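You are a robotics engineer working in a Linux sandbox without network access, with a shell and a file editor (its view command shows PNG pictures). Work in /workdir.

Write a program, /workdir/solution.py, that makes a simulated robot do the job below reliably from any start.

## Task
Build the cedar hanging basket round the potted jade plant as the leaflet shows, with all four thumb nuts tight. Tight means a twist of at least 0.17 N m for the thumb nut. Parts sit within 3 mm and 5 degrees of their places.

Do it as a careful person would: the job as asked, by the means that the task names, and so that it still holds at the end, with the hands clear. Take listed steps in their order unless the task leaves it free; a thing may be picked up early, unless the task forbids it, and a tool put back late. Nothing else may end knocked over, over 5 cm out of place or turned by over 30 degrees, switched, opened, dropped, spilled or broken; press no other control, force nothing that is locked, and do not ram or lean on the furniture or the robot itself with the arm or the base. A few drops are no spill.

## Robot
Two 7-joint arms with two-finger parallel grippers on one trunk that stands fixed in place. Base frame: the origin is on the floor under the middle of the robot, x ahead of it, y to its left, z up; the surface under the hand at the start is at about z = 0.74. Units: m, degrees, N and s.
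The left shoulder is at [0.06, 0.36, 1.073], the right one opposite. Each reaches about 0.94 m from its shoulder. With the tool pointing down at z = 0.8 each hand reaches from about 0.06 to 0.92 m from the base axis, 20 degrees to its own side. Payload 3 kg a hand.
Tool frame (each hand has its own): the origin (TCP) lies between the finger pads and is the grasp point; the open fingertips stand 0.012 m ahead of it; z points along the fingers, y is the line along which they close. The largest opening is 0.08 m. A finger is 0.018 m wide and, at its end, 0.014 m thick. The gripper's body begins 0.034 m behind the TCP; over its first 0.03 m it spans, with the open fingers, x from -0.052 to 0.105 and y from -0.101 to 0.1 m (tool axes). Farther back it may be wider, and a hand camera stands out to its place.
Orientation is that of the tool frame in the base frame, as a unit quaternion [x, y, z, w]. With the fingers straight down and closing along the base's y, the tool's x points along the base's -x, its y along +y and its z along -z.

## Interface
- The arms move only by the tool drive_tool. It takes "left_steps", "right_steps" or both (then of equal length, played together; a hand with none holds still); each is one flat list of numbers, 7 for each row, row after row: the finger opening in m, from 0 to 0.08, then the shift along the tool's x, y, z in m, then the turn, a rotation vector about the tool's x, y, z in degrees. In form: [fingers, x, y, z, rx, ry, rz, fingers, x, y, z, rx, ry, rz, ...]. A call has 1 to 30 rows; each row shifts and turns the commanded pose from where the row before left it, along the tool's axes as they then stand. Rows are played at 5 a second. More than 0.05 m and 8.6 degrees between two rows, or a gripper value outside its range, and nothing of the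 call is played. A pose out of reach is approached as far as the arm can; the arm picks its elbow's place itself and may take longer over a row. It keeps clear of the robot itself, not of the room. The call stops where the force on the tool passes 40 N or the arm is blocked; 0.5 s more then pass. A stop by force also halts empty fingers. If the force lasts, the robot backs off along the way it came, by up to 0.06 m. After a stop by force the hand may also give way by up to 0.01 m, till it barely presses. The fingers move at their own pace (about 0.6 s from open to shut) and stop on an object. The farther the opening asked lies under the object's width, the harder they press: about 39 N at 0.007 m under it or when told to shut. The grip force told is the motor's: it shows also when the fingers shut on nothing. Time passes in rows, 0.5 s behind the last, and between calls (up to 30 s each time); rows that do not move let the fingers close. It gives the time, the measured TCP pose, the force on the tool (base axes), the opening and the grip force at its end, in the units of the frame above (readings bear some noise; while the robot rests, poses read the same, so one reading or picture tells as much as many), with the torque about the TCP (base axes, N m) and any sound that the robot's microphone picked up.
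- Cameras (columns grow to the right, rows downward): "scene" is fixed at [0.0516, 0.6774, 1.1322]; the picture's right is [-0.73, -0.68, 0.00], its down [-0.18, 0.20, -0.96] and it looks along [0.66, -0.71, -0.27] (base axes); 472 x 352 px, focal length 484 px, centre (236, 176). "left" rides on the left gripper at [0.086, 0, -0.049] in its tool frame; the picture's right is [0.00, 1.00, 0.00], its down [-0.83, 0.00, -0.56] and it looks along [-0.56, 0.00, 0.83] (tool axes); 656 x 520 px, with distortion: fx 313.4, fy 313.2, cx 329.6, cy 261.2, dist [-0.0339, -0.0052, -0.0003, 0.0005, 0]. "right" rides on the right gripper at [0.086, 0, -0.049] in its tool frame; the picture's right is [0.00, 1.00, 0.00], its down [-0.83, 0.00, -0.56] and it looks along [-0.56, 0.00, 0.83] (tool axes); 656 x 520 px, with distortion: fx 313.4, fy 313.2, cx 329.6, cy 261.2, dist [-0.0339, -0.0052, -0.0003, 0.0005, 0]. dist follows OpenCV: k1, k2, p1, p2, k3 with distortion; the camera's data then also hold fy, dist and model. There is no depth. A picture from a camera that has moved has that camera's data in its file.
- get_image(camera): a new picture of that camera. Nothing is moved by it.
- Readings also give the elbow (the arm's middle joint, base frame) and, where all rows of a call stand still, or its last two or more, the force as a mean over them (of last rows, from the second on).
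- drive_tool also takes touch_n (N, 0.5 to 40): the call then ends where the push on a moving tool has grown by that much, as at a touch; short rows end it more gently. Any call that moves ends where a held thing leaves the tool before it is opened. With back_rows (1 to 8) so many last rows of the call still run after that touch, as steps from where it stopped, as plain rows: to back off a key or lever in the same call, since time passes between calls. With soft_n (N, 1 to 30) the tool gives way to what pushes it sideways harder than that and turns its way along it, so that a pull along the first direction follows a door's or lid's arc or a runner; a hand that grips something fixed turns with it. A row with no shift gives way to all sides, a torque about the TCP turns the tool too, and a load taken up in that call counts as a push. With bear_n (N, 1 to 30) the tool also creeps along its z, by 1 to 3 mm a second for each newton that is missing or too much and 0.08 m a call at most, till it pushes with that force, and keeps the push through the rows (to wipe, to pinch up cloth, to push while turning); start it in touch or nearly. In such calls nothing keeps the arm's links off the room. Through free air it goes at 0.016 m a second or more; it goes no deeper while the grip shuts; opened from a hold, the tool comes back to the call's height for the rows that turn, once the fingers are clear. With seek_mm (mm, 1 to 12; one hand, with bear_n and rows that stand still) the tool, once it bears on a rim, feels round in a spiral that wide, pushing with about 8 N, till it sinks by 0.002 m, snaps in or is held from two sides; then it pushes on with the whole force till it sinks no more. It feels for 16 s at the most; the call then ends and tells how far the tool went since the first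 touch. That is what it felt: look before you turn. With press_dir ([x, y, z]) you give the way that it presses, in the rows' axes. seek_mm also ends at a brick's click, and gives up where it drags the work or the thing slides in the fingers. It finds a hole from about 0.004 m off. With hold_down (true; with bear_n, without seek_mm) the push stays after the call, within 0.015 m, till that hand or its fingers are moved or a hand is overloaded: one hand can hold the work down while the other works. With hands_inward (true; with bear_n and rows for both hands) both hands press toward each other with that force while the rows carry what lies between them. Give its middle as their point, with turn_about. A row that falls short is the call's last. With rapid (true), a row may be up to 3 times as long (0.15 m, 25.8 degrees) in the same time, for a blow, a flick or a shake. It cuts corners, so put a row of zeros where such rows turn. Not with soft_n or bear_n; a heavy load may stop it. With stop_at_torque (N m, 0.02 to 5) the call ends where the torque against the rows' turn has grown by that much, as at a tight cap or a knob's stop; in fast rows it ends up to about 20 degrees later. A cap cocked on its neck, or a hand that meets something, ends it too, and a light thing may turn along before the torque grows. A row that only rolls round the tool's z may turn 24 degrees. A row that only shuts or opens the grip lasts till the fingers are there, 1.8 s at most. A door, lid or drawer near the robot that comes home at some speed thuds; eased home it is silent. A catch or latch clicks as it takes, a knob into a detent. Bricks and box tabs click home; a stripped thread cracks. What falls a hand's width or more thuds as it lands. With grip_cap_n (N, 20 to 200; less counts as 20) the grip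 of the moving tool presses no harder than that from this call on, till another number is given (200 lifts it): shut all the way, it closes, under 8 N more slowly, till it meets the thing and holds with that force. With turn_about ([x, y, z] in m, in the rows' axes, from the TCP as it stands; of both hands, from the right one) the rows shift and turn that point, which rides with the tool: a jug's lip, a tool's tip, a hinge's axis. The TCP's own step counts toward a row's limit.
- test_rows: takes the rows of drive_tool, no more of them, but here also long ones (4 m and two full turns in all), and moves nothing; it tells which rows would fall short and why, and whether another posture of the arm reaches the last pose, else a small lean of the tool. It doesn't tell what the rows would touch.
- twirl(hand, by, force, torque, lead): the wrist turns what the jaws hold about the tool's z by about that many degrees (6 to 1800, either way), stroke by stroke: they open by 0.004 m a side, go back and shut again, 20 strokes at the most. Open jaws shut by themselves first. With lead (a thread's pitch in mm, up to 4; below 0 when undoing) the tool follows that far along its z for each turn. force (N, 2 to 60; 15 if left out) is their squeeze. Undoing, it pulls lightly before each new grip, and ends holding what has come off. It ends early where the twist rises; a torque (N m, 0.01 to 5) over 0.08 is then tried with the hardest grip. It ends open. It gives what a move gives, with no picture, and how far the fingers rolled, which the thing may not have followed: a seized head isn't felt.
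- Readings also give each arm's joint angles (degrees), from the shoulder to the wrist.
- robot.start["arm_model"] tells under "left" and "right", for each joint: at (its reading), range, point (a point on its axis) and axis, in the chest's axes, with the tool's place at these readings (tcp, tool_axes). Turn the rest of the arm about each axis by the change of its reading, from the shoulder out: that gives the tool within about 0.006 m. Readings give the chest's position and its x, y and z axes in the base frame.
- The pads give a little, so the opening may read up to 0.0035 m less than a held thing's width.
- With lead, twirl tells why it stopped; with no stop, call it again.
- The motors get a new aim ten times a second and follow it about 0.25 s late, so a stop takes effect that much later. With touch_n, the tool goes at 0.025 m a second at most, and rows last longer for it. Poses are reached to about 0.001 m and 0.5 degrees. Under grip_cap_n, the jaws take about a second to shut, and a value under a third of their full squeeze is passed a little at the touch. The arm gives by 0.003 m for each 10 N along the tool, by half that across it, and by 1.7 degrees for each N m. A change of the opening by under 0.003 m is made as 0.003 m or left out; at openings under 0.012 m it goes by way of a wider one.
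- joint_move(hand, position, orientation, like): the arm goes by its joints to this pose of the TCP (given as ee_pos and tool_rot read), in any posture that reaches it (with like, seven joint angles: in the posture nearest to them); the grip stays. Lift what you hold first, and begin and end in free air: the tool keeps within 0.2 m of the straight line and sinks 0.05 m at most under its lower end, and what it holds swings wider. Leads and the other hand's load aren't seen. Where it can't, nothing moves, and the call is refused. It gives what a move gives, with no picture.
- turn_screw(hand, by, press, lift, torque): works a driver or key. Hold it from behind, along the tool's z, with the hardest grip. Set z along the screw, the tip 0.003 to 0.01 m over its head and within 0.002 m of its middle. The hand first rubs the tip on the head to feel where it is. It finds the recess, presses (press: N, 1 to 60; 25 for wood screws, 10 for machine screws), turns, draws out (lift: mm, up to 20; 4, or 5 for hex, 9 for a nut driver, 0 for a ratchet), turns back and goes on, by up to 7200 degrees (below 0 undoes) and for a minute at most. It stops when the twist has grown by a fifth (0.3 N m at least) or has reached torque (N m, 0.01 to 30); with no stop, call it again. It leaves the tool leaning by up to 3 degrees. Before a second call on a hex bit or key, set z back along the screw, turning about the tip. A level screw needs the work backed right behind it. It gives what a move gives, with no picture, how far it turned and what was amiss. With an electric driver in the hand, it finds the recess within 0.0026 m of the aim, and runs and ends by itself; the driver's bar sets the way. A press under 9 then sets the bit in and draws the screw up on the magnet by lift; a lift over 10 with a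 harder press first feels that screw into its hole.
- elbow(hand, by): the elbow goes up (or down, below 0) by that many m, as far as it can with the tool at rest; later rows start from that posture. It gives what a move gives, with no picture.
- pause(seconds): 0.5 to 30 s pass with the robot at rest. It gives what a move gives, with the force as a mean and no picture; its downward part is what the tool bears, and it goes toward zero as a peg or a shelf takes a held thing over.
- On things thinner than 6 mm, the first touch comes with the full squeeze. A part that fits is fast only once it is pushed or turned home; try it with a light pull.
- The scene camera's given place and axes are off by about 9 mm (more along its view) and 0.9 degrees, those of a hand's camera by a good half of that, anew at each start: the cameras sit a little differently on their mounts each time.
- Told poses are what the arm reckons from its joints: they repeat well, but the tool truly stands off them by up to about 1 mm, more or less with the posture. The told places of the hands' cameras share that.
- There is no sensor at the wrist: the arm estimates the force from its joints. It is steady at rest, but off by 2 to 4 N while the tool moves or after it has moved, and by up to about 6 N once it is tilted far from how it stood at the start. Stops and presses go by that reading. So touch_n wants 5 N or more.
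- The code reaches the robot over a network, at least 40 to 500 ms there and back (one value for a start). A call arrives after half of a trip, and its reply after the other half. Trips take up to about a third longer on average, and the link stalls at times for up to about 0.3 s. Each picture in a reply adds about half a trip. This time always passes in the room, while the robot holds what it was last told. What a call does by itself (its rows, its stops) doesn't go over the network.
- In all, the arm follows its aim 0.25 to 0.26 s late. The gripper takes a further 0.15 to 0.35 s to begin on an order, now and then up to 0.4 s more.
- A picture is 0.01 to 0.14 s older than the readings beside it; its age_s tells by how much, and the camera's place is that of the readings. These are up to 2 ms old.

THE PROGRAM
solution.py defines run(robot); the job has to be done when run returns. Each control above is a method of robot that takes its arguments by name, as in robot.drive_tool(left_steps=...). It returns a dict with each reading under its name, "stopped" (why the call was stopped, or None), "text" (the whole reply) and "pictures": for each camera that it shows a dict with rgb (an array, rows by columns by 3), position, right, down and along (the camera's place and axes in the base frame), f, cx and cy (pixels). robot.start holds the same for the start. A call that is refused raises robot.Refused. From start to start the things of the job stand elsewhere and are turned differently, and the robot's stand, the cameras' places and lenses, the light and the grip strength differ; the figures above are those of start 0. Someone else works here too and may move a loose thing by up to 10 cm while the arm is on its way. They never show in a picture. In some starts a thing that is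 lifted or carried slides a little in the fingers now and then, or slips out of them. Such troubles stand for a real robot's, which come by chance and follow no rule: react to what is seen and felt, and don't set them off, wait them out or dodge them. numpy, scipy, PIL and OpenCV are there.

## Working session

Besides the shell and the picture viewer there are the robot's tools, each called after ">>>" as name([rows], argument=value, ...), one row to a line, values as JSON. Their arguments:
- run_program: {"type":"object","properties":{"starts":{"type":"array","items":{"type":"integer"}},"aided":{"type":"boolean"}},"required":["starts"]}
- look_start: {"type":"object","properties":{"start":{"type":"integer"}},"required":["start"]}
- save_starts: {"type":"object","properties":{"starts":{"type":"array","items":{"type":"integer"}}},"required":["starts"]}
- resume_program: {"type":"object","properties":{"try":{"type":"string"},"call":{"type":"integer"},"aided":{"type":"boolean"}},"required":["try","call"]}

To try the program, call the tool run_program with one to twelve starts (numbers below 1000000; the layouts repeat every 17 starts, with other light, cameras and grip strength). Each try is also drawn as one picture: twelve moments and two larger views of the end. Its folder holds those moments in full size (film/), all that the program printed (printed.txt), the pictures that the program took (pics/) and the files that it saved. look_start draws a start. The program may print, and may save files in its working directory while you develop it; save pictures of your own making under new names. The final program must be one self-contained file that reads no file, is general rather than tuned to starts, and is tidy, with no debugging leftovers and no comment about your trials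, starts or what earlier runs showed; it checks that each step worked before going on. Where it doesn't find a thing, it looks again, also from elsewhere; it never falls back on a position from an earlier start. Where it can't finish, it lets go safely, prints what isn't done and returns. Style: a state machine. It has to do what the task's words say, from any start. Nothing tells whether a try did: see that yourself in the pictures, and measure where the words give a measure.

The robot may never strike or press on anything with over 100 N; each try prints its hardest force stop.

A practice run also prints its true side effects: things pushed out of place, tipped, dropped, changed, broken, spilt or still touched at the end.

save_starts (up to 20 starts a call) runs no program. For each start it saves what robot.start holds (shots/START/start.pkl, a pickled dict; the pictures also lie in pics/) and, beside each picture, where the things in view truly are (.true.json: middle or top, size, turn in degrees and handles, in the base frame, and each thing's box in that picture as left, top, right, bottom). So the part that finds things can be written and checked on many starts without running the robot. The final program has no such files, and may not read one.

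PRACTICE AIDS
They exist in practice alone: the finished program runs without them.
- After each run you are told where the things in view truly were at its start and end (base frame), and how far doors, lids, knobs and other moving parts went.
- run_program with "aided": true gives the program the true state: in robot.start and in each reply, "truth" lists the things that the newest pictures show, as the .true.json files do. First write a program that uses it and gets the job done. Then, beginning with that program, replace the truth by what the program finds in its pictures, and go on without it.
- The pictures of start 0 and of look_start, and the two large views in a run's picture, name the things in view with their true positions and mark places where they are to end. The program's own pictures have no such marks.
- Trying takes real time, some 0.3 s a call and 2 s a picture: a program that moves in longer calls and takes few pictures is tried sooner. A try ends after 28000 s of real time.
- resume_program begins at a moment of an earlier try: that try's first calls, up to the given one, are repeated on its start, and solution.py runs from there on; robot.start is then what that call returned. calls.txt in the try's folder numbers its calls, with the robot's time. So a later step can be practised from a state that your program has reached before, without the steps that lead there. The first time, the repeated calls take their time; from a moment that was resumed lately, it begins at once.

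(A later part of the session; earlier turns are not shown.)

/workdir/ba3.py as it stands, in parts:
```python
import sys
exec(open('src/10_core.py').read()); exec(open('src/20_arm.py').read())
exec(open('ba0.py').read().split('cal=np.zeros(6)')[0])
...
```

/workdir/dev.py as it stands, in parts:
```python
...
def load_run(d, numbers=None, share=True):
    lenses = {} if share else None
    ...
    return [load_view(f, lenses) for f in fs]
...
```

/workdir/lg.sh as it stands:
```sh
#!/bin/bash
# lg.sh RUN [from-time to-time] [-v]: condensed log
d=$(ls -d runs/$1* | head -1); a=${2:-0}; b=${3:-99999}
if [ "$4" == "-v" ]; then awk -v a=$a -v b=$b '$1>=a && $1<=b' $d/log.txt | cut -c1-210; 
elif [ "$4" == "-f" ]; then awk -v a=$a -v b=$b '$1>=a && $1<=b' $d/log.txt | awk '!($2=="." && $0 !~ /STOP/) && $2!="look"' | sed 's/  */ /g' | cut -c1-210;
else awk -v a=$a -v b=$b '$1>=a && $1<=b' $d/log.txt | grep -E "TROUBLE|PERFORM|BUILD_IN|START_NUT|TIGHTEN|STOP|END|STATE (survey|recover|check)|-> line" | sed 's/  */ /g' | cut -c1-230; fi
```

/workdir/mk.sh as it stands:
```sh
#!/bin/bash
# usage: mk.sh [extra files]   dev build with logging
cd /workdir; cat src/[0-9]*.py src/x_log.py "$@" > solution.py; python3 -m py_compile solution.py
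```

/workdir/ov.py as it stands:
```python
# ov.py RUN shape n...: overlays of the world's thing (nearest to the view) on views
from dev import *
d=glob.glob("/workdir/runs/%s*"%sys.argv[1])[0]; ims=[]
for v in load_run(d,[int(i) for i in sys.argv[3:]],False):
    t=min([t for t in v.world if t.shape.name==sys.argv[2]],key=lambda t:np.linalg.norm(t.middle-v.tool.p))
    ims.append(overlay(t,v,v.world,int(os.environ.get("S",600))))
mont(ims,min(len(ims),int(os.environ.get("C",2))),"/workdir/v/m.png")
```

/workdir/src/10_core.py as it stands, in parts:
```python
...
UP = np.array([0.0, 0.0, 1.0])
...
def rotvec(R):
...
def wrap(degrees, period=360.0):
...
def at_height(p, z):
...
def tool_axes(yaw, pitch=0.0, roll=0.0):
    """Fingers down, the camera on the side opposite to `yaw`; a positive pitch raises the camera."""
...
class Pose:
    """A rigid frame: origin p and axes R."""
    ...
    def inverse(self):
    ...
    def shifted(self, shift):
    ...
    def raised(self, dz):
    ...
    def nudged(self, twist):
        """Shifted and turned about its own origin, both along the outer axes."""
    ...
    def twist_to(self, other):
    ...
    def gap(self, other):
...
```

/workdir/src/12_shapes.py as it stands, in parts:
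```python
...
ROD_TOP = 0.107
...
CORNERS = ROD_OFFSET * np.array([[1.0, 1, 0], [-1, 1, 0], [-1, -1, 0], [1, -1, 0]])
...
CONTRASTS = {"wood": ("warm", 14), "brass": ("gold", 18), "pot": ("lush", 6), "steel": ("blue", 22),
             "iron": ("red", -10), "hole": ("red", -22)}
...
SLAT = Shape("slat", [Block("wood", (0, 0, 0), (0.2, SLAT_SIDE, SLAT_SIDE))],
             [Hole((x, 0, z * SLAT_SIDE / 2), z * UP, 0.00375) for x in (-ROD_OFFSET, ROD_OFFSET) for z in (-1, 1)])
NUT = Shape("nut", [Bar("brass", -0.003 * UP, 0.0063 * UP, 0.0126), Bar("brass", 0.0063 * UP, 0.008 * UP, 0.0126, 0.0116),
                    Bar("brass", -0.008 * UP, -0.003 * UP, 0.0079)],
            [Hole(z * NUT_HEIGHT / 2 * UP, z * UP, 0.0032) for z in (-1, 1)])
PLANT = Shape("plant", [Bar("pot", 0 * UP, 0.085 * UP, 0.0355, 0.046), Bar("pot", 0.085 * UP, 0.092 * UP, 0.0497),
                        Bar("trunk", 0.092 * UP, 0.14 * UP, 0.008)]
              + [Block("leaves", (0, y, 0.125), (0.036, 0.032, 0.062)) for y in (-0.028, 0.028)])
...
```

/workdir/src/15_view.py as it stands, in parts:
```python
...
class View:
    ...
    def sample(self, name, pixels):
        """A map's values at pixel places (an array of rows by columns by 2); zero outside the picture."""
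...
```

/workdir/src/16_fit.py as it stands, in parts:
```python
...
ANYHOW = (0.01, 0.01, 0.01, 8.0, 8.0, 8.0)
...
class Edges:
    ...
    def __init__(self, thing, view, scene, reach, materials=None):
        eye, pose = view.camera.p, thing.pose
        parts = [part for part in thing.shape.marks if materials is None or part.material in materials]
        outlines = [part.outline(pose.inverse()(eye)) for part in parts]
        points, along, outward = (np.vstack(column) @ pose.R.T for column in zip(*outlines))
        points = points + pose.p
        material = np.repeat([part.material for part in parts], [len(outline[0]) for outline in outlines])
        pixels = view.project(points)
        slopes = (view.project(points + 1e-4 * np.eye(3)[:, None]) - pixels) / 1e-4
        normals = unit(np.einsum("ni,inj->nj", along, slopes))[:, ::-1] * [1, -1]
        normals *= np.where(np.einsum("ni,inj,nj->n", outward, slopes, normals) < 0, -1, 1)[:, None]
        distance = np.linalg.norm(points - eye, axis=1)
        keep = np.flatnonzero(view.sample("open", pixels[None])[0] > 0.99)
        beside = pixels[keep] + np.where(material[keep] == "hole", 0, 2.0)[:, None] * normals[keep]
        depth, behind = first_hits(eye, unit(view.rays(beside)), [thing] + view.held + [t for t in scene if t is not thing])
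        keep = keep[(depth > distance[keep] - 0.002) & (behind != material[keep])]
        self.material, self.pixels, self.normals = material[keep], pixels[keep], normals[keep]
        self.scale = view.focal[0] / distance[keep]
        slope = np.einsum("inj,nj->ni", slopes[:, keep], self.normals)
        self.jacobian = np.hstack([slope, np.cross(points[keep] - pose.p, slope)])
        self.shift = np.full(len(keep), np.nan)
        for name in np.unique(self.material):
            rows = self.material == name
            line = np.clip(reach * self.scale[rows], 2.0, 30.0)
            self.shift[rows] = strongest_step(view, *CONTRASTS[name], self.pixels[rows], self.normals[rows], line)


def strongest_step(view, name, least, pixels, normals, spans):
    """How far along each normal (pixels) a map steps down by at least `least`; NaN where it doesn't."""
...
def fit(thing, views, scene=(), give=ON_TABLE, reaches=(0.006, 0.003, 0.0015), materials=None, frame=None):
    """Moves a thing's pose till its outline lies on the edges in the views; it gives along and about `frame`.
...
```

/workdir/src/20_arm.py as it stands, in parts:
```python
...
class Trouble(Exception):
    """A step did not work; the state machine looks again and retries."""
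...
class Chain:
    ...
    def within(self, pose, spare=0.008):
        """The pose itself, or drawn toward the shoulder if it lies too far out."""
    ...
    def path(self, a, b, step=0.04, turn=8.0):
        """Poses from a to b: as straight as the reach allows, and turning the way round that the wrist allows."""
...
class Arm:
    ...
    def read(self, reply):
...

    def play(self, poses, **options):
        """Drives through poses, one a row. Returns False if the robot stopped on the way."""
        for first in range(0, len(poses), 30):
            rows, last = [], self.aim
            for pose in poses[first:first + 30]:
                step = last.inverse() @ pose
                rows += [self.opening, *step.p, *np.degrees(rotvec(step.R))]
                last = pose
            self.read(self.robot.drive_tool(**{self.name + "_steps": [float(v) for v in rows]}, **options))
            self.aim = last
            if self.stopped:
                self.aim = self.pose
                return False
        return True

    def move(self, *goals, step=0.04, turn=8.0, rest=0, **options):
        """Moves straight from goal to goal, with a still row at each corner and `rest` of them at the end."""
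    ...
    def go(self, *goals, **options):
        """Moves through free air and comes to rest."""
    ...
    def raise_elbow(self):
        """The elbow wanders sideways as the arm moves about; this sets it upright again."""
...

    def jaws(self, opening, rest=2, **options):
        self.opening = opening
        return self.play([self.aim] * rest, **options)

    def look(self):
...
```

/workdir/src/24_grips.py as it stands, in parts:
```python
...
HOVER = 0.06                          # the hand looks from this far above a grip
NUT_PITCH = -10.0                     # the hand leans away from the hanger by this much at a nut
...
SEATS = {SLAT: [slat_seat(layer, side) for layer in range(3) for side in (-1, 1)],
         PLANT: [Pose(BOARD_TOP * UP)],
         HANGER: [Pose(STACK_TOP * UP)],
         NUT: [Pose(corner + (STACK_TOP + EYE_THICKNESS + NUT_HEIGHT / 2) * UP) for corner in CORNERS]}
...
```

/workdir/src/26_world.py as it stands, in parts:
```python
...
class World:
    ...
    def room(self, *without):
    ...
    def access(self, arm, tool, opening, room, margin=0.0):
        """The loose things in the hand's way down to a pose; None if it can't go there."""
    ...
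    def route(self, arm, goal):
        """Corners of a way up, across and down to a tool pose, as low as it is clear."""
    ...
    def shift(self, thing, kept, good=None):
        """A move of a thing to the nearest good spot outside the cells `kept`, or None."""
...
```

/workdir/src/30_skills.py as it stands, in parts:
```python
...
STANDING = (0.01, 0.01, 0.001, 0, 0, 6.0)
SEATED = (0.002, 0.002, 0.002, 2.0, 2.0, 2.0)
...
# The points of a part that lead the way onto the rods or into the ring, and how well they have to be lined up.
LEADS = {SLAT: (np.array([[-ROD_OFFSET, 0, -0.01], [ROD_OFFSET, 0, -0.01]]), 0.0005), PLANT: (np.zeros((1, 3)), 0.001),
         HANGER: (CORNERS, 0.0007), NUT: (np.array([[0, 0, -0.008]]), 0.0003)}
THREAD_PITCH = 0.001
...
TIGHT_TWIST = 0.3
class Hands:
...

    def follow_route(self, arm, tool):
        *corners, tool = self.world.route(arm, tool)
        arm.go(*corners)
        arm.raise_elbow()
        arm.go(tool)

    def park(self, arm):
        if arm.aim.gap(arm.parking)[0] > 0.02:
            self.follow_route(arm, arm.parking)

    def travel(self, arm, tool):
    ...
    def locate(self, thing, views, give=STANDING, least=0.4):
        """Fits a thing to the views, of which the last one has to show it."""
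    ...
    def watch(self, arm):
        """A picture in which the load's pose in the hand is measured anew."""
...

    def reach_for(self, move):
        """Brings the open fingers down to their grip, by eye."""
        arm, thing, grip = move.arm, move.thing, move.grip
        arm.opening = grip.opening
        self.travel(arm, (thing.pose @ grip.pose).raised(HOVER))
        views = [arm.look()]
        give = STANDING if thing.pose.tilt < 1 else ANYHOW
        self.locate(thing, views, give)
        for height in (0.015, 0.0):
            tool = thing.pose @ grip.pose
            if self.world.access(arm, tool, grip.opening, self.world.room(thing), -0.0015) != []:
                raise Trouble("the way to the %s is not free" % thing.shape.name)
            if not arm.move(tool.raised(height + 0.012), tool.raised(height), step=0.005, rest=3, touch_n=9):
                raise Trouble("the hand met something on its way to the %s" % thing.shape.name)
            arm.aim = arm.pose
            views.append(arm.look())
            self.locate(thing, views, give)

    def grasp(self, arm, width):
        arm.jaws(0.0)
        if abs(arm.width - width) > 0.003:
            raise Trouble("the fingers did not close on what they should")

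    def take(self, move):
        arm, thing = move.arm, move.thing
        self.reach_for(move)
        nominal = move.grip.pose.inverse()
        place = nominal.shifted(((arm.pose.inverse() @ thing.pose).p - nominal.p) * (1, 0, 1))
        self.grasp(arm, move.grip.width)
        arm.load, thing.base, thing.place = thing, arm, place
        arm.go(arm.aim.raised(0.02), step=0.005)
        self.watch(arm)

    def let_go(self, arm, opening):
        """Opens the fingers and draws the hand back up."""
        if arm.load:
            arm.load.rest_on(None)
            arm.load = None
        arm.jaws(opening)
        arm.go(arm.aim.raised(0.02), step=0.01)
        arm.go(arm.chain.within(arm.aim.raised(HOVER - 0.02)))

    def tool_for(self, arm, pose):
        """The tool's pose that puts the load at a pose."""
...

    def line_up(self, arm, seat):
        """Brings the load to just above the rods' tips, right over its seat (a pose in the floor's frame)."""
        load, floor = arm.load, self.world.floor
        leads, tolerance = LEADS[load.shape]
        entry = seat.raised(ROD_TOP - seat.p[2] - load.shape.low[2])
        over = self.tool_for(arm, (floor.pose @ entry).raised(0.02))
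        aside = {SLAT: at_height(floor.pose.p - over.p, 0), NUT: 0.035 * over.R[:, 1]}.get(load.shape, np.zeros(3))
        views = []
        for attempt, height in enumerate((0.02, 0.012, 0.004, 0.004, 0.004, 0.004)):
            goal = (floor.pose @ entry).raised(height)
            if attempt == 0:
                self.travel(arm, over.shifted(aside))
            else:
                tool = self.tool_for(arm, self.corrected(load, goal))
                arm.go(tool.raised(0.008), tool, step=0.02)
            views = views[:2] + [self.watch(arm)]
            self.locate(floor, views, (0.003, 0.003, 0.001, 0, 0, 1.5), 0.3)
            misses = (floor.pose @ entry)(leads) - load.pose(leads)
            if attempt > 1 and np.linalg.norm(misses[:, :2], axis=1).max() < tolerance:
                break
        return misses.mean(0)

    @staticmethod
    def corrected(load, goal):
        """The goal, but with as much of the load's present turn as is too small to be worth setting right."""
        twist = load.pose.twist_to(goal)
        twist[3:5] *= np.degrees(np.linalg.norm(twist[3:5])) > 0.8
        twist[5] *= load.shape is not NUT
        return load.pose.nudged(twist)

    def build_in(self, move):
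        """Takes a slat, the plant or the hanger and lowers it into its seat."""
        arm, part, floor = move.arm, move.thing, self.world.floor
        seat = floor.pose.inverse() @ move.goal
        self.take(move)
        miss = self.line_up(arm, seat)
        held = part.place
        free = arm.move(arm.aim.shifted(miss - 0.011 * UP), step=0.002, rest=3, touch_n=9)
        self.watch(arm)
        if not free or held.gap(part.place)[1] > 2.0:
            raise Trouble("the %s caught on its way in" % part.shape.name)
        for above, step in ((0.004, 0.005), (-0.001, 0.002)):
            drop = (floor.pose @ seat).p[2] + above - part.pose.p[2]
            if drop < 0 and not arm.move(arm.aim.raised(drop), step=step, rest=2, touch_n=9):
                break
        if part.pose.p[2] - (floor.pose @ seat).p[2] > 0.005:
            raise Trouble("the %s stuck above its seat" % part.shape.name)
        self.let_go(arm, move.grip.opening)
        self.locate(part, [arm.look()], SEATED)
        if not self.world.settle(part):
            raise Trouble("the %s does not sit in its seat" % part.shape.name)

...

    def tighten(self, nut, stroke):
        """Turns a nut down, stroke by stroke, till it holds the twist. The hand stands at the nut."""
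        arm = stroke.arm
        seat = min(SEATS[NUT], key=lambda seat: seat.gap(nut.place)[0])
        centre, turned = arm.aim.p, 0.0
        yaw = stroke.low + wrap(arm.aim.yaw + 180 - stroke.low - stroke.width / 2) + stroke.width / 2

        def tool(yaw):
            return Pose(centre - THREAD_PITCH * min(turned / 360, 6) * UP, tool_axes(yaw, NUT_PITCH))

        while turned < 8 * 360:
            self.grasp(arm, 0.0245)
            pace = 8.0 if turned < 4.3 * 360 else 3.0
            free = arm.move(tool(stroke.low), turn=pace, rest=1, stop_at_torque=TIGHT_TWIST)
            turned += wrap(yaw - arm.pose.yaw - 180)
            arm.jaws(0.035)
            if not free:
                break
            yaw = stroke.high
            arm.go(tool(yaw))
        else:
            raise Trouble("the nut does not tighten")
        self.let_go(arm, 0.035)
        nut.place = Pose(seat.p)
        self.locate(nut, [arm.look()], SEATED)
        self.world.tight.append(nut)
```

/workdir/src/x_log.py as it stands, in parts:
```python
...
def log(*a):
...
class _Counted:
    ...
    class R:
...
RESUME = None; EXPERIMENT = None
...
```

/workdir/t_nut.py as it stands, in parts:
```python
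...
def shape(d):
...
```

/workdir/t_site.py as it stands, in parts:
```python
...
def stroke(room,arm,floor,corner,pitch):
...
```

```bash
cd /workdir; ./lg.sh 017 366 386 -v | cut -c1-170; ./lg.sh 017 421 432 -f;  ./lg.sh 017 224.8 248 -v | grep " \. " | cut -c1-170; n=$(awk '$1>=421 && $1<=432 && $2=="look"{print $3}' runs/017_start37/log.txt | tr '\n' ' '); echo $n; S=400 C=3 python3 ov.py 017 slat $n
```

```text
  366.3     . 237 l [ 0.4524 -0.1457  0.8671] yaw -32.5 tilt 14.8 F [-1.9  0.2  2.1] Tz 0.11 w 0.0322 q [40 38 13 93 -4 64 21] el 0.03   
  366.3   look 83 left
  366.3       fit slat [83] 0.91/46 by [ 0.4 -0.   0.5] [0.1 0.3 0. ] ERR [ 0.5 -0.5  0.2] yaw -0.5 tilt 0.5/0
  366.3       fit slat [83] 0.93/45 by [ 0. -0.  0.] [-0.  0. -0.] ERR [ 0.5 -0.5  0.2] yaw -0.5 tilt 0.5/0
  366.3 STATE slats call 238
  366.3 PERFORM left RAKE slat [0.7925 0.1047 0.7507] yaw 89 -> [0.7625 0.1055 0.7507] yaw 89 open 0.060
  372.0     . 239 l [0.8098 0.1025 0.8914] yaw 178.1 tilt 35.2 F [-1.6  1.2 -0.1] Tz -0.28 w 0.0603 q [   5   47   15   87  -57   21 -120] el 0.06   
  373.1     . 240 l [0.8103 0.1023 0.8923] yaw 178.2 tilt 35.2 F [-1.9 -1.3 -0.5] Tz -0.03 w 0.0603 q [  15   45    3   88  -42   16 -127] el 0.03   
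  374.6     . 241 l [0.8099 0.1042 0.8311] yaw 178.6 tilt 35.0 F [-3.3  0.8 -1. ] Tz -0.10 w 0.0603 q [  18   52   -2   86  -43   11 -124] el 0.02   
  374.6   look 84 left
  374.6       fit slat [84] 0.49/47 by [-0.3  0.1 -1.1] [ 0.  0. -0.] ERR [-0.8 -0.1 -0.3] yaw -0.5 tilt 0.0/0
  374.6       fit slat [84] 0.49/47 by [-0.1  0.  -0.1] [0. 0. 0.] ERR [-0.8 -0.1 -0.5] yaw -0.5 tilt 0.0/0
  378.1     . 243 l [0.8093 0.105  0.7847] yaw 178.7 tilt 35.2 F [-2.1  2.8 -0.5] Tz -0.14 w 0.0603 q [  20   58   -5   82  -44    8 -120] el 0.02   
  378.1   look 85 left
  378.1       fit slat [85] 0.59/59 by [0.3 0.1 0.1] [0. 0. 0.] ERR [-0.6  0.  -0.3] yaw -0.4 tilt 0.0/0
  378.1       fit slat [84, 85] 0.54/106 by [-0.1 -0.1 -0.1] [ 0.  0. -0.] ERR [-0.7 -0.  -0.4] yaw -0.5 tilt 0.0/0
  380.4     . 245 l [0.8096 0.1043 0.7694] yaw 178.3 tilt 35.0 F [-2.3  0.9 -0.1] Tz -0.04 w 0.0603 q [  20   60   -5   81  -44    8 -120] el 0.02   
  380.4   look 86 left
  380.4       fit slat [86] 0.41/44 by [-0.1  0.  -0. ] [ 0.  0. -0.] ERR [-0.8 -0.  -0.4] yaw -0.5 tilt 0.0/0
  380.4       fit slat [84, 85, 86] 0.50/150 by [ 0.1 -0.   0. ] [0. 0. 0.] ERR [-0.7 -0.  -0.4] yaw -0.5 tilt 0.0/0
  382.7     . 247 l [0.7798 0.1052 0.7693] yaw 178.3 tilt 35.0 F [-1.6  1.  -2.7] Tz -0.08 w 0.0603 q [  25   56  -11   88  -47    3 -114] el 0.00   
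  384.0     . 248 l [0.7832 0.1051 0.7697] yaw 178.3 tilt 35.1 F [-2.7  0.4 -1.4] Tz 0.01 w 0.0603 q [  24   57  -10   88  -47    4 -115] el 0.01   
  385.6     . 249 l [0.7837 0.1048 0.8294] yaw 178.3 tilt 35.0 F [-1.4  1.9 -0.7] Tz -0.19 w 0.0603 q [  21   49   -5   92  -46    8 -119] el 0.02   
  385.6   look 87 left
  385.6       fit slat [87] 0.47/45 by [-0.1 -0.5 -0.1] [ 0.   0.  -0.4] ERR [-0.8  0.2 -0.5] yaw 0.1 tilt 0.0/0
  385.6       fit slat [87] 0.47/45 by [-0. -0. -0.] [0. 0. 0.] ERR [-0.8  0.2 -0.5] yaw 0.1 tilt 0.0/0
  385.6 STATE slats call 250
  385.6 BUILD_IN left BUILD slat [0.7652 0.1052 0.7495] yaw 88 -> [ 0.5662 -0.1234  0.8219] yaw 57 open 0.032
 421.0 fit slat [96] 0.91/64 by [-0.2 -0.3 -0. ] [ 0.7 -0.5 0. ] ERR [-0.8 -0.4 0.3] yaw 0.5 tilt 0.7/0
 421.0 fit slat [96] 0.91/64 by [-0. -0. 0.] [ 0. -0.1 0. ] ERR [-0.8 -0.4 0.4] yaw 0.5 tilt 0.8/0
 421.0 STATE slats call 275
 421.0 PERFORM left RAKE slat [0.8345 0.1269 0.7507] yaw 91 -> [0.7845 0.1264 0.7507] yaw 91 open 0.060
 425.8 fit slat [97] 0.49/39 by [-0.1 0.4 -1.1] [0. 0. 0.] ERR [-0.5 0.2 -0.4] yaw -0.5 tilt 0.0/0
 425.8 fit slat [97] 0.49/39 by [-0.1 0. -0.2] [0. 0. 0.] ERR [-0.6 0.2 -0.6] yaw -0.5 tilt 0.0/0
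 429.2 fit slat [98] 0.56/50 by [ 0.2 -0.2 0.1] [ 0. 0. -0.1] ERR [-0.4 0.1 -0.5] yaw -0.5 tilt 0.0/0
 429.2 fit slat [97, 98] 0.52/90 by [-0.1 0. -0. ] [0. 0. 0.] ERR [-0.5 0.1 -0.6] yaw -0.5 tilt 0.0/0
 431.5 fit slat [99] 0.32/57 by [-0.1 0.2 0.2] [0. 0. 0.] ERR [-0.5 0.3 -0.3] yaw -0.5 tilt 0.0/0
 431.5 TROUBLE the slat is not where it should be | slats:1837 build:1833 perform:1607 rake:1629 reach_for:1559 locate:1527
 431.5 STATE recover call 282
  227.2     . 137 l [ 0.5681 -0.1204  0.8754] yaw -122.8 tilt 14.6 F [-2.8  3.5  0.4] Tz -0.04 w 0.0191 q [ 32  43  18  86 -31  60 -59] el 0.05   
  229.1     . 139 l [ 0.5678 -0.1217  0.8684] yaw -122.3 tilt 14.6 F [-3.1  0.1 -2.4] Tz 0.05 w 0.0191 q [ 33  44  18  85 -31  60 -59] el 0.05   
  231.1     . 141 l [ 0.5674 -0.12    0.868 ] yaw -122.8 tilt 14.6 F [-2.   2.7  0.2] Tz 0.07 w 0.0191 q [ 32  44  18  86 -31  60 -59] el 0.05   
  233.0     . 143 l [ 0.5679 -0.1214  0.8677] yaw -122.5 tilt 14.3 F [-2.3  2.1 -0.6] Tz -0.01 w 0.0191 q [ 32  44  18  86 -31  60 -59] el 0.05   
  234.9     . 145 l [ 0.5674 -0.121   0.8673] yaw -122.5 tilt 14.3 F [-2.9  0.9  0.7] Tz 0.02 w 0.0191 q [ 32  44  18  86 -31  60 -59] el 0.05   
  237.9     . 147 l [ 0.5675 -0.1206  0.8525] yaw -122.5 tilt 14.4 F [-3.3  2.6 -0.2] Tz -0.01 w 0.0191 q [ 33  45  18  86 -31  58 -58] el 0.05   
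  241.6     . 149 l [ 0.5678 -0.1199  0.7925] yaw -122.5 tilt 14.3 F [-2.   0.  -1.5] Tz 0.21 w 0.0191 q [ 34  51  16  84 -33  54 -56] el 0.05   
  243.1     . 150 l [ 0.5683 -0.1205  0.7889] yaw -122.4 tilt 14.6 F [-3.2  1.2  2.6] Tz 0.14 w 0.0191 q [ 34  52  16  84 -34  54 -56] el 0.05   
  244.9     . 151 l [ 0.5683 -0.1204  0.789 ] yaw -122.4 tilt 14.6 F [-2.6  0.7 -1.5] Tz -0.01 w 0.0322 q [ 34  52  16  84 -33  54 -56] el 0.05   
  246.7     . 152 l [ 0.5678 -0.1203  0.8071] yaw -122.4 tilt 14.6 F [-1.9  1.4  1.2] Tz -0.08 w 0.0322 q [ 34  50  16  85 -33  55 -57] el 0.05   
96 97 98 99
```

View /workdir/v/m.png

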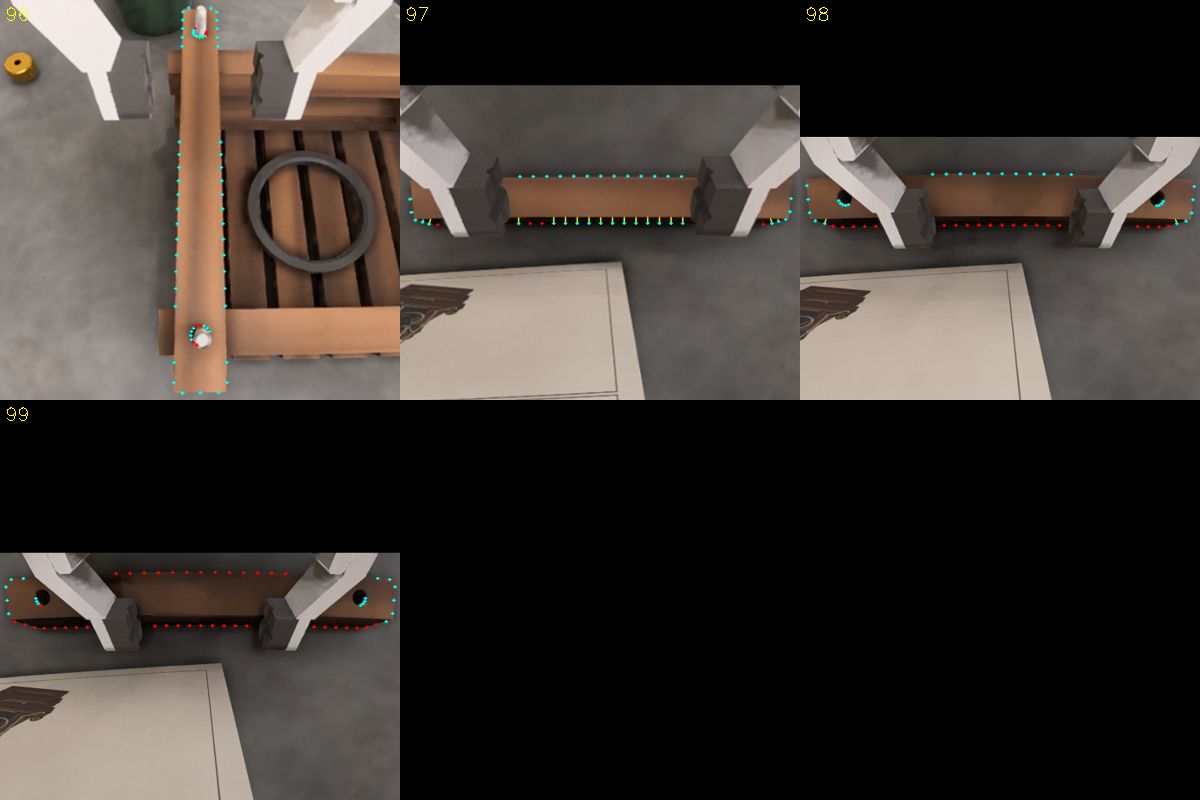

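```bash
cd /workdir; cat > src/x_e1.py <<'EOF'
def EXPERIMENT(job, state):
    A = job.arms[1]
    for name, T in (("a", Pose([0.52,-0.19,0.95], tool_axes(100,-10))), ("b", Pose([0.57,-0.12,0.95], tool_axes(-30,15)))):
        A.move(T.raised(0.1), T, rest=3)
        def e(tag): t = A.aim.twist_to(A.pose); log("E", name, tag, np.round(1000*t[:3],1), np.round(np.degrees(t[3:]),2))
        e("first")
        for i in range(4): A.move(T.raised(0.008), T, step=0.02, rest=3); e("updown")
        for i in range(2): A.move(T, rest=5); e("still")
        for d in ((0.5,0),(1,0),(1,0.5),(1,1),(0.5,1),(0,0.5),(0,0)):
            G = T.shifted(np.r_[d,0]/1000); A.move(G.raised(0.008), G, step=0.02, rest=3); e("ud %s" % (d,))
        for d in ((0.5,0),(1,0),(1,0.5),(1,1),(0.5,1),(0,0.5),(0,0)):
            G = T.shifted(np.r_[d,0]/1000); A.move(G, rest=3); e("direct %s" % (d,))
        for k in range(2):
            for z in range(1,5): A.move(T.raised(-0.003*z), step=0.0015, rest=1, touch_n=8); e("slow %d" % z)
            A.move(T.raised(0.008), T, step=0.02, rest=3); e("back")
EOF
./mk.sh src/x_e1.py
```

```text
(no output)
```

>>> run_program(starts=[37], aided=true)

```text
start 37: the program ran to its end; ended at 103 s after 62 calls; force stops 0; side effects: none; picture: runs/018_start37/film.png
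truly, at the start (base frame, m): basket floor middle [0.706, -0.125, 0.793], turned -96.0 degrees; cedar slat middle [0.478, 0.128, 0.75], turned 157.0 degrees; cedar slat middle [0.629, 0.177, 0.75], turned -94.0 degrees; cedar slat middle [0.688, 0.117, 0.75], turned -90.0 degrees; cedar slat middle [0.75, 0.132, 0.75], turned -91.0 degrees; cedar slat middle [0.793, 0.105, 0.75], turned 89.0 degrees; cedar slat middle [0.835, 0.127, 0.75], turned -89.0 degrees; potted jade plant middle [0.485, -0.338, 0.818], turned -8.0 degrees; basket hanger middle [0.776, -0.48, 0.862], turned -179.0 degrees; thumb nut middle [0.524, -0.087, 0.748], turned 22.0 degrees; thumb nut middle [0.791, -0.271, 0.748], turned -96.0 degrees; thumb nut middle [0.829, -0.349, 0.748], turned 143.0 degrees; thumb nut middle [0.522, -0.205, 0.748], turned 18.0 degrees; young elephant ear middle [0.59, 0.461, 0.872], turned 0.0 degrees
truly, at the end (base frame, m): basket floor middle [0.706, -0.125, 0.793], turned -96.0 degrees; cedar slat middle [0.478, 0.128, 0.75], turned 157.0 degrees; cedar slat middle [0.629, 0.177, 0.75], turned -94.0 degrees; cedar slat middle [0.688, 0.117, 0.75], turned -90.0 degrees; cedar slat middle [0.75, 0.132, 0.75], turned -91.0 degrees; cedar slat middle [0.793, 0.105, 0.75], turned 89.0 degrees; cedar slat middle [0.835, 0.127, 0.75], turned -89.0 degrees; potted jade plant middle [0.485, -0.338, 0.818], turned -8.0 degrees; basket hanger middle [0.776, -0.48, 0.862], turned -179.0 degrees; thumb nut middle [0.524, -0.087, 0.748], turned 22.0 degrees; thumb nut middle [0.791, -0.271, 0.748], turned -96.0 degrees; thumb nut middle [0.829, -0.349, 0.748], turned 143.0 degrees; thumb nut middle [0.522, -0.205, 0.748], turned 18.0 degrees; young elephant ear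 middle [0.59, 0.461, 0.872], turned 0.0 degrees; leaflet middle [0.977, -0.064, 0.873], turned -86.0 degrees
```

```bash
cd /workdir; paste <(grep " E a" runs/018_start37/log.txt | cut -c13- | sed 's/  */ /g') <(grep " E b" runs/018_start37/log.txt | sed 's/^[^[]*//; s/  */ /g') | column -t -s$'\t'
```

```text
bash: column: command not found
```

```bash
cd /workdir; paste <(grep " E a" runs/018_start37/log.txt | cut -c13- | sed 's/  */ /g') <(grep " E b" runs/018_start37/log.txt | sed 's/^[^[]*//; s/  */ /g')
```

```text
first [-0.2 -0.3 -0.2] [ 0.12 -0.2 -0.16]	[-0.2 -1.1 -0.9] [-0.31 0.07 0.01]
updown [-0.1 -0.4 0. ] [ 0.12 -0.2 -0.16]	[-0.4 -1.3 -1.3] [-0.31 0.07 0.01]
updown [-0.1 -0.5 -0.1] [ 0.12 -0.2 -0.16]	[-0.6 -1.4 -0.9] [-0.31 0.07 0.01]
updown [ 0. -0.5 0. ] [ 0.12 -0.2 -0.16]	[-0.3 -0.8 -1.1] [-0.31 0.07 0.01]
updown [ 0.1 -0.7 0.2] [ 0.12 -0.2 -0.16]	[-0.4 -0.9 -1.3] [-0.31 0.07 0.01]
still [ 0.1 -0.6 0.2] [ 0.12 -0.2 -0.16]	[-0.4 -0.9 -1.3] [-0.31 0.07 0.01]
still [ 0.1 -0.7 0.2] [ 0.12 -0.2 -0.16]	[-0.4 -0.9 -1.3] [-0.31 0.07 0.01]
ud (0.5, 0) [-0.4 -0.7 -0.2] [ 0.12 -0.2 -0.16]	[ 0. -1.2 -1.1] [-0.31 0.07 0.01]
ud (1, 0) [ 0.1 -0.1 -0.1] [ 0.12 -0.2 -0.16]	[-0.6 -1.3 -1.3] [-0.31 0.07 0.01]
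ud (1, 0.5) [ 0.1 -0.7 0.4] [ 0.12 -0.2 -0.16]	[-0.5 -0.4 -1.2] [-0.31 0.07 0.01]
ud (1, 1) [-0.5 -0.3 -0.4] [ 0.12 -0.2 -0.16]	[ 0.2 -1.7 -1. ] [-0.31 0.07 0.01]
ud (0.5, 1) [ 0. -0.4 0.5] [ 0.12 -0.2 -0.16]	[-0.3 -1.3 -1.2] [-0.31 0.07 0.01]
ud (0, 0.5) [-0.7 -0.8 0. ] [ 0.12 -0.2 -0.16]	[ 0. -0.9 -1.2] [-0.31 0.07 0.01]
ud (0, 0) [-0.3 -0.5 -0.1] [ 0.12 -0.2 -0.16]	[ 0.3 -1.2 -1. ] [-0.31 0.07 0.01]
direct (0.5, 0) [-0.8 -0.5 0. ] [ 0.12 -0.2 -0.16]	[-0.2 -1.2 -1. ] [-0.31 0.07 0.01]
direct (1, 0) [-0.1 -0.9 0. ] [ 0.12 -0.2 -0.16]	[ 0.2 -1.2 -0.9] [-0.31 0.07 0.01]
direct (1, 0.5) [ 0.1 -0.3 -0.3] [ 0.12 -0.2 -0.16]	[ 0.2 -1.7 -0.9] [-0.31 0.07 0.01]
direct (1, 1) [ 0.1 -0.8 -0.2] [ 0.12 -0.2 -0.16]	[ 0.3 -1.2 -1.1] [-0.31 0.07 0.01]
direct (0.5, 1) [-0.4 -0.5 0.1] [ 0.12 -0.2 -0.16]	[ 0.1 -0.9 -1.1] [-0.31 0.07 0.01]
direct (0, 0.5) [ 0.1 -0.1 0.1] [ 0.12 -0.2 -0.16]	[ 0.4 -1.6 -0.8] [-0.31 0.07 0.01]
direct (0, 0) [-0.1 -0.5 -0.1] [ 0.12 -0.2 -0.16]	[ 0.4 -1.1 -0.9] [-0.31 0.07 0.01]
slow 1 [ 0. -0.4 -0.3] [ 0.12 -0.2 -0.16]	[ 0.5 -1. -0.7] [-0.31 0.07 0.01]
slow 2 [ 0.3 -0.6 -0.2] [ 0.12 -0.2 -0.16]	[ 0.7 -1.2 -1.3] [-0.31 0.07 0.01]
slow 3 [ 0.4 -0.5 -0.4] [ 0.12 -0.2 -0.16]	[ 0.8 -1.1 -0.9] [-0.31 0.07 0.01]
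slow 4 [ 0.4 -0.8 -1. ] [ 0.12 -0.2 -0.16]	[ 0.9 -1.3 -1.6] [-0.31 0.07 0.01]
back [ 0.4 -0.6 -0.5] [ 0.12 -0.2 -0.16]	[ 0.4 -1.7 -1.5] [-0.31 0.07 0.01]
slow 1 [ 0.6 -0.9 -0.1] [ 0.12 -0.2 -0.16]	[ 0.5 -1.7 -1.5] [-0.31 0.07 0.01]
slow 2 [-0.3 -0.5 -1.1] [ 0.12 -0.2 -0.16]	[ 0.3 -1.7 -1.5] [-0.31 0.07 0.01]
slow 3 [-0.3 -0.5 -1.3] [ 0.12 -0.2 -0.16]	[ 0.6 -1.6 -2. ] [-0.31 0.07 0.01]
slow 4 [-0.1 -0.7 -0.3] [ 0.12 -0.2 -0.16]	[ 0.8 -1.9 -1.7] [-0.31 0.07 0.01]
back [ 0.3 -1.3 -0.8] [ 0.12 -0.2 -0.16]	[ 0.6 -1.9 -1.8] [-0.31 0.07 0.01]
```

```bash
cd /workdir
python3 - <<'EOF'
s=open('src/16_fit.py').read()
s=s.replace('''        keep = np.flatnonzero(view.sample("open", pixels[None])[0] > 0.99)
''','''        light = np.where(np.isin(material, ("wood", "brass")), view.sample("red", (pixels - 2.5 * normals)[None])[0] / 110, 1)
        keep = np.flatnonzero((view.sample("open", pixels[None])[0] > 0.99) & (light > 0.28))
''')
s=s.replace('''            line = np.clip(reach * self.scale[rows], 2.0, 30.0)
            self.shift[rows] = strongest_step(view, *CONTRASTS[name], self.pixels[rows], self.normals[rows], line)
''','''            spans, (chart, least) = np.clip(reach * self.scale[rows], 2.0, 30.0), CONTRASTS[name]
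            least = least * np.clip(light[keep][rows], 0.45, 1)[:, None]
            self.shift[rows] = strongest_step(view, chart, least, self.pixels[rows], self.normals[rows], spans)
''')
open('src/16_fit.py','w').write(s)

s=open('src/20_arm.py').read()
s=s.replace('''    def play(self, poses, **options):
        """Drives through poses, one a row. Returns False if the robot stopped on the way."""
        for first in range(0, len(poses), 30):
            rows, last = [], self.aim
            for pose in poses[first:first + 30]:
                step = last.inverse() @ pose
                rows += [self.opening, *step.p, *np.degrees(rotvec(step.R))]
                last = pose
''','''    def play(self, script, **options):
        """Plays a row for each pose or new opening of the fingers. Returns False if the robot stopped on the way."""
        for first in range(0, len(script), 30):
            rows, last = [], self.aim
            for entry in script[first:first + 30]:
                pose, self.opening = (entry, self.opening) if isinstance(entry, Pose) else (last, entry)
                step = last.inverse() @ pose
                rows += [self.opening, *step.p, *np.degrees(rotvec(step.R))]
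                last = pose
''')
s=s.replace('''    def jaws(self, opening, rest=2, **options):
        self.opening = opening
        return self.play([self.aim] * rest, **options)
''','''    def jaws(self, opening):
        self.play([opening] * 2)
''')
open('src/20_arm.py','w').write(s)

s=open('src/30_skills.py').read()
old=s[s.index("    def follow_route("):s.index("    def park(")]
s=s.replace(old,'''    def follow_route(self, arm, tool):
        *corners, tool = self.world.route(arm, tool)
        arm.go(*corners)
        arm.raise_elbow()
        if corners[-1].gap(tool)[0] > 0.001:
            arm.go(tool)

''')
old=s[s.index("    def reach_for("):s.index("    def grasp(")]
s=s.replace(old,'''    def reach_for(self, move):
        """Brings the open fingers down to their grip, by eye."""
        arm, thing, grip = move.arm, move.thing, move.grip
        arm.opening = grip.opening
        self.travel(arm, (thing.pose @ grip.pose).raised(HOVER))
        views = [arm.look()]
        give = STANDING if thing.pose.tilt < 1 else ANYHOW
        self.locate(thing, views, give)
        for _ in range(2):
            tool = thing.pose @ grip.pose
            if self.world.access(arm, tool, grip.opening, self.world.room(thing), -0.0015) != []:
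                raise Trouble("the way to the %s is not free" % thing.shape.name)
            way = [tool.raised(0.035), tool] if len(views) == 1 else [tool]
            if not arm.move(*way, step=0.005, rest=3, touch_n=9):
                raise Trouble("the hand met something on its way to the %s" % thing.shape.name)
            arm.aim = arm.pose
            views.append(arm.look())
            self.locate(thing, views, give)
            if np.all(np.array(arm.pose.gap(thing.pose @ grip.pose)) < (0.0025, 2.0)):
                break

''')
s=s.replace('''        arm.go(arm.aim.raised(0.02), step=0.005)
        self.watch(arm)

    def let_go''','''        arm.go(arm.aim.raised(0.02), step=0.005)

    def let_go''')
s=s.replace('''        arm.jaws(opening)
        arm.go(arm.aim.raised(0.02), step=0.01)
        arm.go(arm.chain.within(arm.aim.raised(HOVER - 0.02)))
''','''        arm.play([opening, opening] + arm.chain.path(arm.aim, arm.aim.raised(0.02), 0.01))
        arm.go(arm.chain.within(arm.aim.raised(HOVER - 0.02)))
''')
old=s[s.index("    def line_up("):s.index("    def build_in(")]
s=s.replace(old,'''    def line_up(self, arm, seat):
        """Brings the load to just above the rods' tips, over its seat (a pose in the floor's frame).

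        Returns the level shift that is still to be made on the way down.
        """
        load, floor = arm.load, self.world.floor
        leads, tolerance = LEADS[load.shape]
        entry = seat.raised(ROD_TOP - seat.p[2] - load.shape.low[2])
        over = self.tool_for(arm, (floor.pose @ entry).raised(0.015))
        aside = {SLAT: at_height(floor.pose.p - over.p, 0), NUT: 0.035 * over.R[:, 1]}.get(load.shape, np.zeros(3))
        self.travel(arm, over.shifted(aside))
        views = []
        for attempt in range(5):
            if attempt:
                tool = self.tool_for(arm, self.corrected(load, (floor.pose @ entry).raised(0.004)))
                arm.go(tool.raised(0.01), tool, step=0.02)
            views = views[:1] + [self.watch(arm)]
            self.locate(floor, views, (0.003, 0.003, 0.001, 0, 0, 1.5))
            misses = ((floor.pose @ entry)(leads) - load.pose(leads)) * (1, 1, 0)
            if attempt and np.linalg.norm(misses, axis=1).max() < tolerance:
                break
        return 0.6 * misses.mean(0)

    @staticmethod
    def corrected(load, goal):
        """The goal, but with as much of the load's present turn as is too small for the wrist to set right."""
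        twist = load.pose.twist_to(goal)
        twist[3:5] *= np.degrees(np.linalg.norm(twist[3:5])) > 0.8
        twist[5] *= load.shape is not NUT and abs(np.degrees(twist[5])) > 0.25
        return load.pose.nudged(twist)

''')
s=s.replace("]]), 0.0005), PLANT: (np.zeros((1, 3)), 0.001),","]]), 0.0011), PLANT: (np.zeros((1, 3)), 0.0012),").replace("(CORNERS, 0.0007), NUT: (np.array([[0, 0, -0.008]]), 0.0003)}","(CORNERS, 0.0011), NUT: (np.array([[0, 0, -0.008]]), 0.0007)}")
s=s.replace("arm.aim.shifted(miss - 0.011 * UP)","arm.aim.shifted(miss - 0.014 * UP)")
old=s[s.index("    def tighten("):]
s=s.replace(old,'''    def tighten(self, nut, stroke):
        """Turns a nut down, stroke by stroke, till it holds the twist. The hand stands at the nut."""
        arm = stroke.arm
        seat = min(SEATS[NUT], key=lambda seat: seat.gap(nut.place)[0])
        start, turned = nut.pose.p, 0.0

        def tool(yaw):
            return Pose(start + (0.009 - THREAD_PITCH * min(turned / 360, 6)) * UP, tool_axes(yaw, NUT_PITCH))

        while turned < 8 * 360:
            arm.play([0.035] + arm.chain.path(arm.aim, tool(stroke.high)) + [tool(stroke.high), 0.0])
            if abs(arm.width - 0.0245) > 0.003:
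                raise Trouble("the fingers did not close on the nut")
            pace = 8.0 if turned < 4.3 * 360 else 3.0
            free = arm.move(tool(stroke.low), turn=pace, rest=1, stop_at_torque=TIGHT_TWIST)
            turned += wrap(stroke.high - arm.pose.yaw - 180)
            if not free:
                break
        else:
            raise Trouble("the nut does not tighten")
        self.let_go(arm, 0.035)
        nut.place = Pose(seat.p)
        self.locate(nut, [arm.look()], SEATED)
        self.world.tight.append(nut)
''')
open('src/30_skills.py','w').write(s)
EOF
cat > t_share.py <<'EOF'
from dev import *
for v in load_run("runs/017_start37",[84,85,86,87,97,98,99],False):
    t=min([t for t in v.world if t.shape is SLAT],key=lambda t:np.linalg.norm(t.middle-v.tool.p)); b=t.pose
    r=fit(t,[v],v.world,STANDING,(0.008,0.004,0.002)); print(v.number,"%.2f/%d"%r,1000*(t.pose.p-b.p))
EOF
python3 t_share.py; python3 t_find.py 014_start3 ; ls runs/017_start37/s*.pkl | tr '\n' ' '
cat > res.sh <<'EOF'
#!/bin/bash
# res.sh RUN CALL [extra files]: build for resuming
f=$(ls /workdir/runs/$1*/s$(printf %04d $2).pkl); echo "RESUME = \"$f\"" > /tmp/x_res.py; shift; shift; ./mk.sh /tmp/x_res.py "$@"; echo $f
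EOF
chmod +x res.sh; ./res.sh 017 275 src/x_opt.py
```

```text
84 1.00/23 [-0.261   0.1463 -1.0858]
85 0.97/36 [0.2742 0.1443 0.1272]
86 0.95/20 [-0.1315  0.0367 -0.0611]
87 0.92/26 [-0.1504 -0.4915 -0.1332]
97 0.95/20 [-0.0713  0.3682 -1.1407]
98 1.00/28 [ 0.1949 -0.1723  0.0812]
99 0.79/34 [-0.0691  0.2267  0.2115]
start35 0.7395 floor 1/1 0.6 0.2 | slat 6/6 0.7 0.5 | plant 1/1 0.9 5.9 | hanger 1/1 1.2 0.0 | nut 4/4 0.8 0.0 7s
start36 0.7406 floor 1/1 1.3 0.1 | slat 6/6 0.7 0.5 | plant 1/1 0.6 6.4 | hanger 1/1 1.6 0.4 | nut 4/4 1.7 0.0 6s
start37 0.7399 floor 1/1 1.0 0.2 | slat 6/6 0.8 0.5 | plant 1/1 0.5 8.6 | hanger 1/1 0.7 0.5 | nut 4/4 1.1 0.0 6s
start38 0.7399 floor 1/1 0.5 0.3 | slat 6/6 1.2 0.5 | plant 1/1 1.3 3.1 | hanger 1/1 1.0 0.1 | nut 4/4 1.0 0.0 6s
start39 0.7391 floor 1/1 0.6 0.3 | slat 6/6 1.3 0.6 | plant 1/1 1.1 4.2 | hanger 1/1 0.1 0.1 | nut 4/4 0.8 0.0 6s
runs/017_start37/s0040.pkl runs/017_start37/s0059.pkl runs/017_start37/s0082.pkl runs/017_start37/s0105.pkl runs/017_start37/s0119.pkl runs/017_start37/s0154.pkl runs/017_start37/s0182.pkl runs/017_start37/s0213.pkl runs/017_start37/s0238.pkl runs/017_start37/s0250.pkl runs/017_start37/s0275.pkl runs/017_start37/s0282.pkl runs/017_start37/s0285.pkl runs/017_start37/s0343.pkl runs/017_start37/s0352.pkl /workdir/runs/017_start37/s0275.pkl
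```

>>> resume_program(try="017_start37", call=275, aided=true)

```text
start 37: the program ran to its end; ended at 578 s after 89 calls; force stops 0; side effects: none; picture: runs/019_start37/film.png
truly, at the start (base frame, m): basket floor middle [0.706, -0.125, 0.793], turned -96.0 degrees; cedar slat middle [0.478, 0.128, 0.75], turned 157.0 degrees; cedar slat middle [0.629, 0.177, 0.75], turned -94.0 degrees; cedar slat middle [0.688, 0.117, 0.75], turned -90.0 degrees; cedar slat middle [0.75, 0.132, 0.75], turned -91.0 degrees; cedar slat middle [0.793, 0.105, 0.75], turned 89.0 degrees; cedar slat middle [0.835, 0.127, 0.75], turned -89.0 degrees; potted jade plant middle [0.485, -0.338, 0.818], turned -8.0 degrees; basket hanger middle [0.776, -0.48, 0.862], turned -179.0 degrees; thumb nut middle [0.524, -0.087, 0.748], turned 22.0 degrees; thumb nut middle [0.791, -0.271, 0.748], turned -96.0 degrees; thumb nut middle [0.829, -0.349, 0.748], turned 143.0 degrees; thumb nut middle [0.522, -0.205, 0.748], turned 18.0 degrees; young elephant ear middle [0.59, 0.461, 0.872], turned 0.0 degrees
truly, at the end (base frame, m): basket floor middle [0.498, -0.08, 0.793], turned -123.0 degrees; cedar slat middle [0.43, -0.037, 0.782], turned 58.0 degrees; cedar slat middle [0.54, -0.013, 0.802], turned -33.0 degrees; cedar slat middle [0.566, -0.123, 0.782], turned -122.0 degrees; cedar slat middle [0.456, -0.148, 0.802], turned -33.0 degrees; cedar slat middle [0.565, -0.124, 0.822], turned 57.0 degrees; cedar slat middle [0.431, -0.038, 0.822], turned -122.0 degrees; potted jade plant middle [0.496, -0.079, 0.83], turned 58.0 degrees; basket hanger middle [0.776, -0.48, 0.862], turned -179.0 degrees; thumb nut middle [0.39, 0.061, 0.748], turned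 21.0 degrees; thumb nut middle [0.791, -0.271, 0.748], turned -96.0 degrees; thumb nut middle [0.829, -0.349, 0.748], turned 143.0 degrees; thumb nut middle [0.629, -0.33, 0.748], turned 18.0 degrees; watering stake middle [0.585, 0.588, 0.808], turned -90.0 degrees; young elephant ear middle [0.59, 0.461, 0.872], turned 0.0 degrees; moss pole middle [0.645, 0.588, 0.857], turned -90.0 degrees
Trouble (stack the slats): the slat is not where it should be
Trouble (set the plant in the ring): the plant does not sit in its seat
```

```bash
cd /workdir; ls runs | tail -2; ./lg.sh 019
```

```text
018_start37
019_start37
 0.0 PERFORM left RAKE slat [0.8345 0.1269 0.7507] yaw 91 -> [0.7845 0.1264 0.7507] yaw 91 open 0.060
 436.0 TROUBLE the slat is not where it should be | slats:1840 build:1836 perform:1611 rake:1638 locate:1530
 436.0 STATE recover call 284
 439.2 STATE survey call 286
 499.4 BUILD_IN left BUILD slat [0.7717 0.1381 0.7507] yaw 65 -> [ 0.4314 -0.0377 0.8217] yaw 57 open 0.032
 526.0 -> line_up [-0.01 -0.1 0. ]
 536.0 BUILD_IN right BUILD plant [ 0.4855 -0.3378 0.7407] yaw -17 -> [ 0.4985 -0.0804 0.7517] yaw 57 open 0.040
 559.9 -> line_up [-0.36 -0.12 0. ]
 573.1 TROUBLE the plant does not sit in its seat | plant:1843 build:1836 build_in:1693
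 578.2 END cpu 5
```

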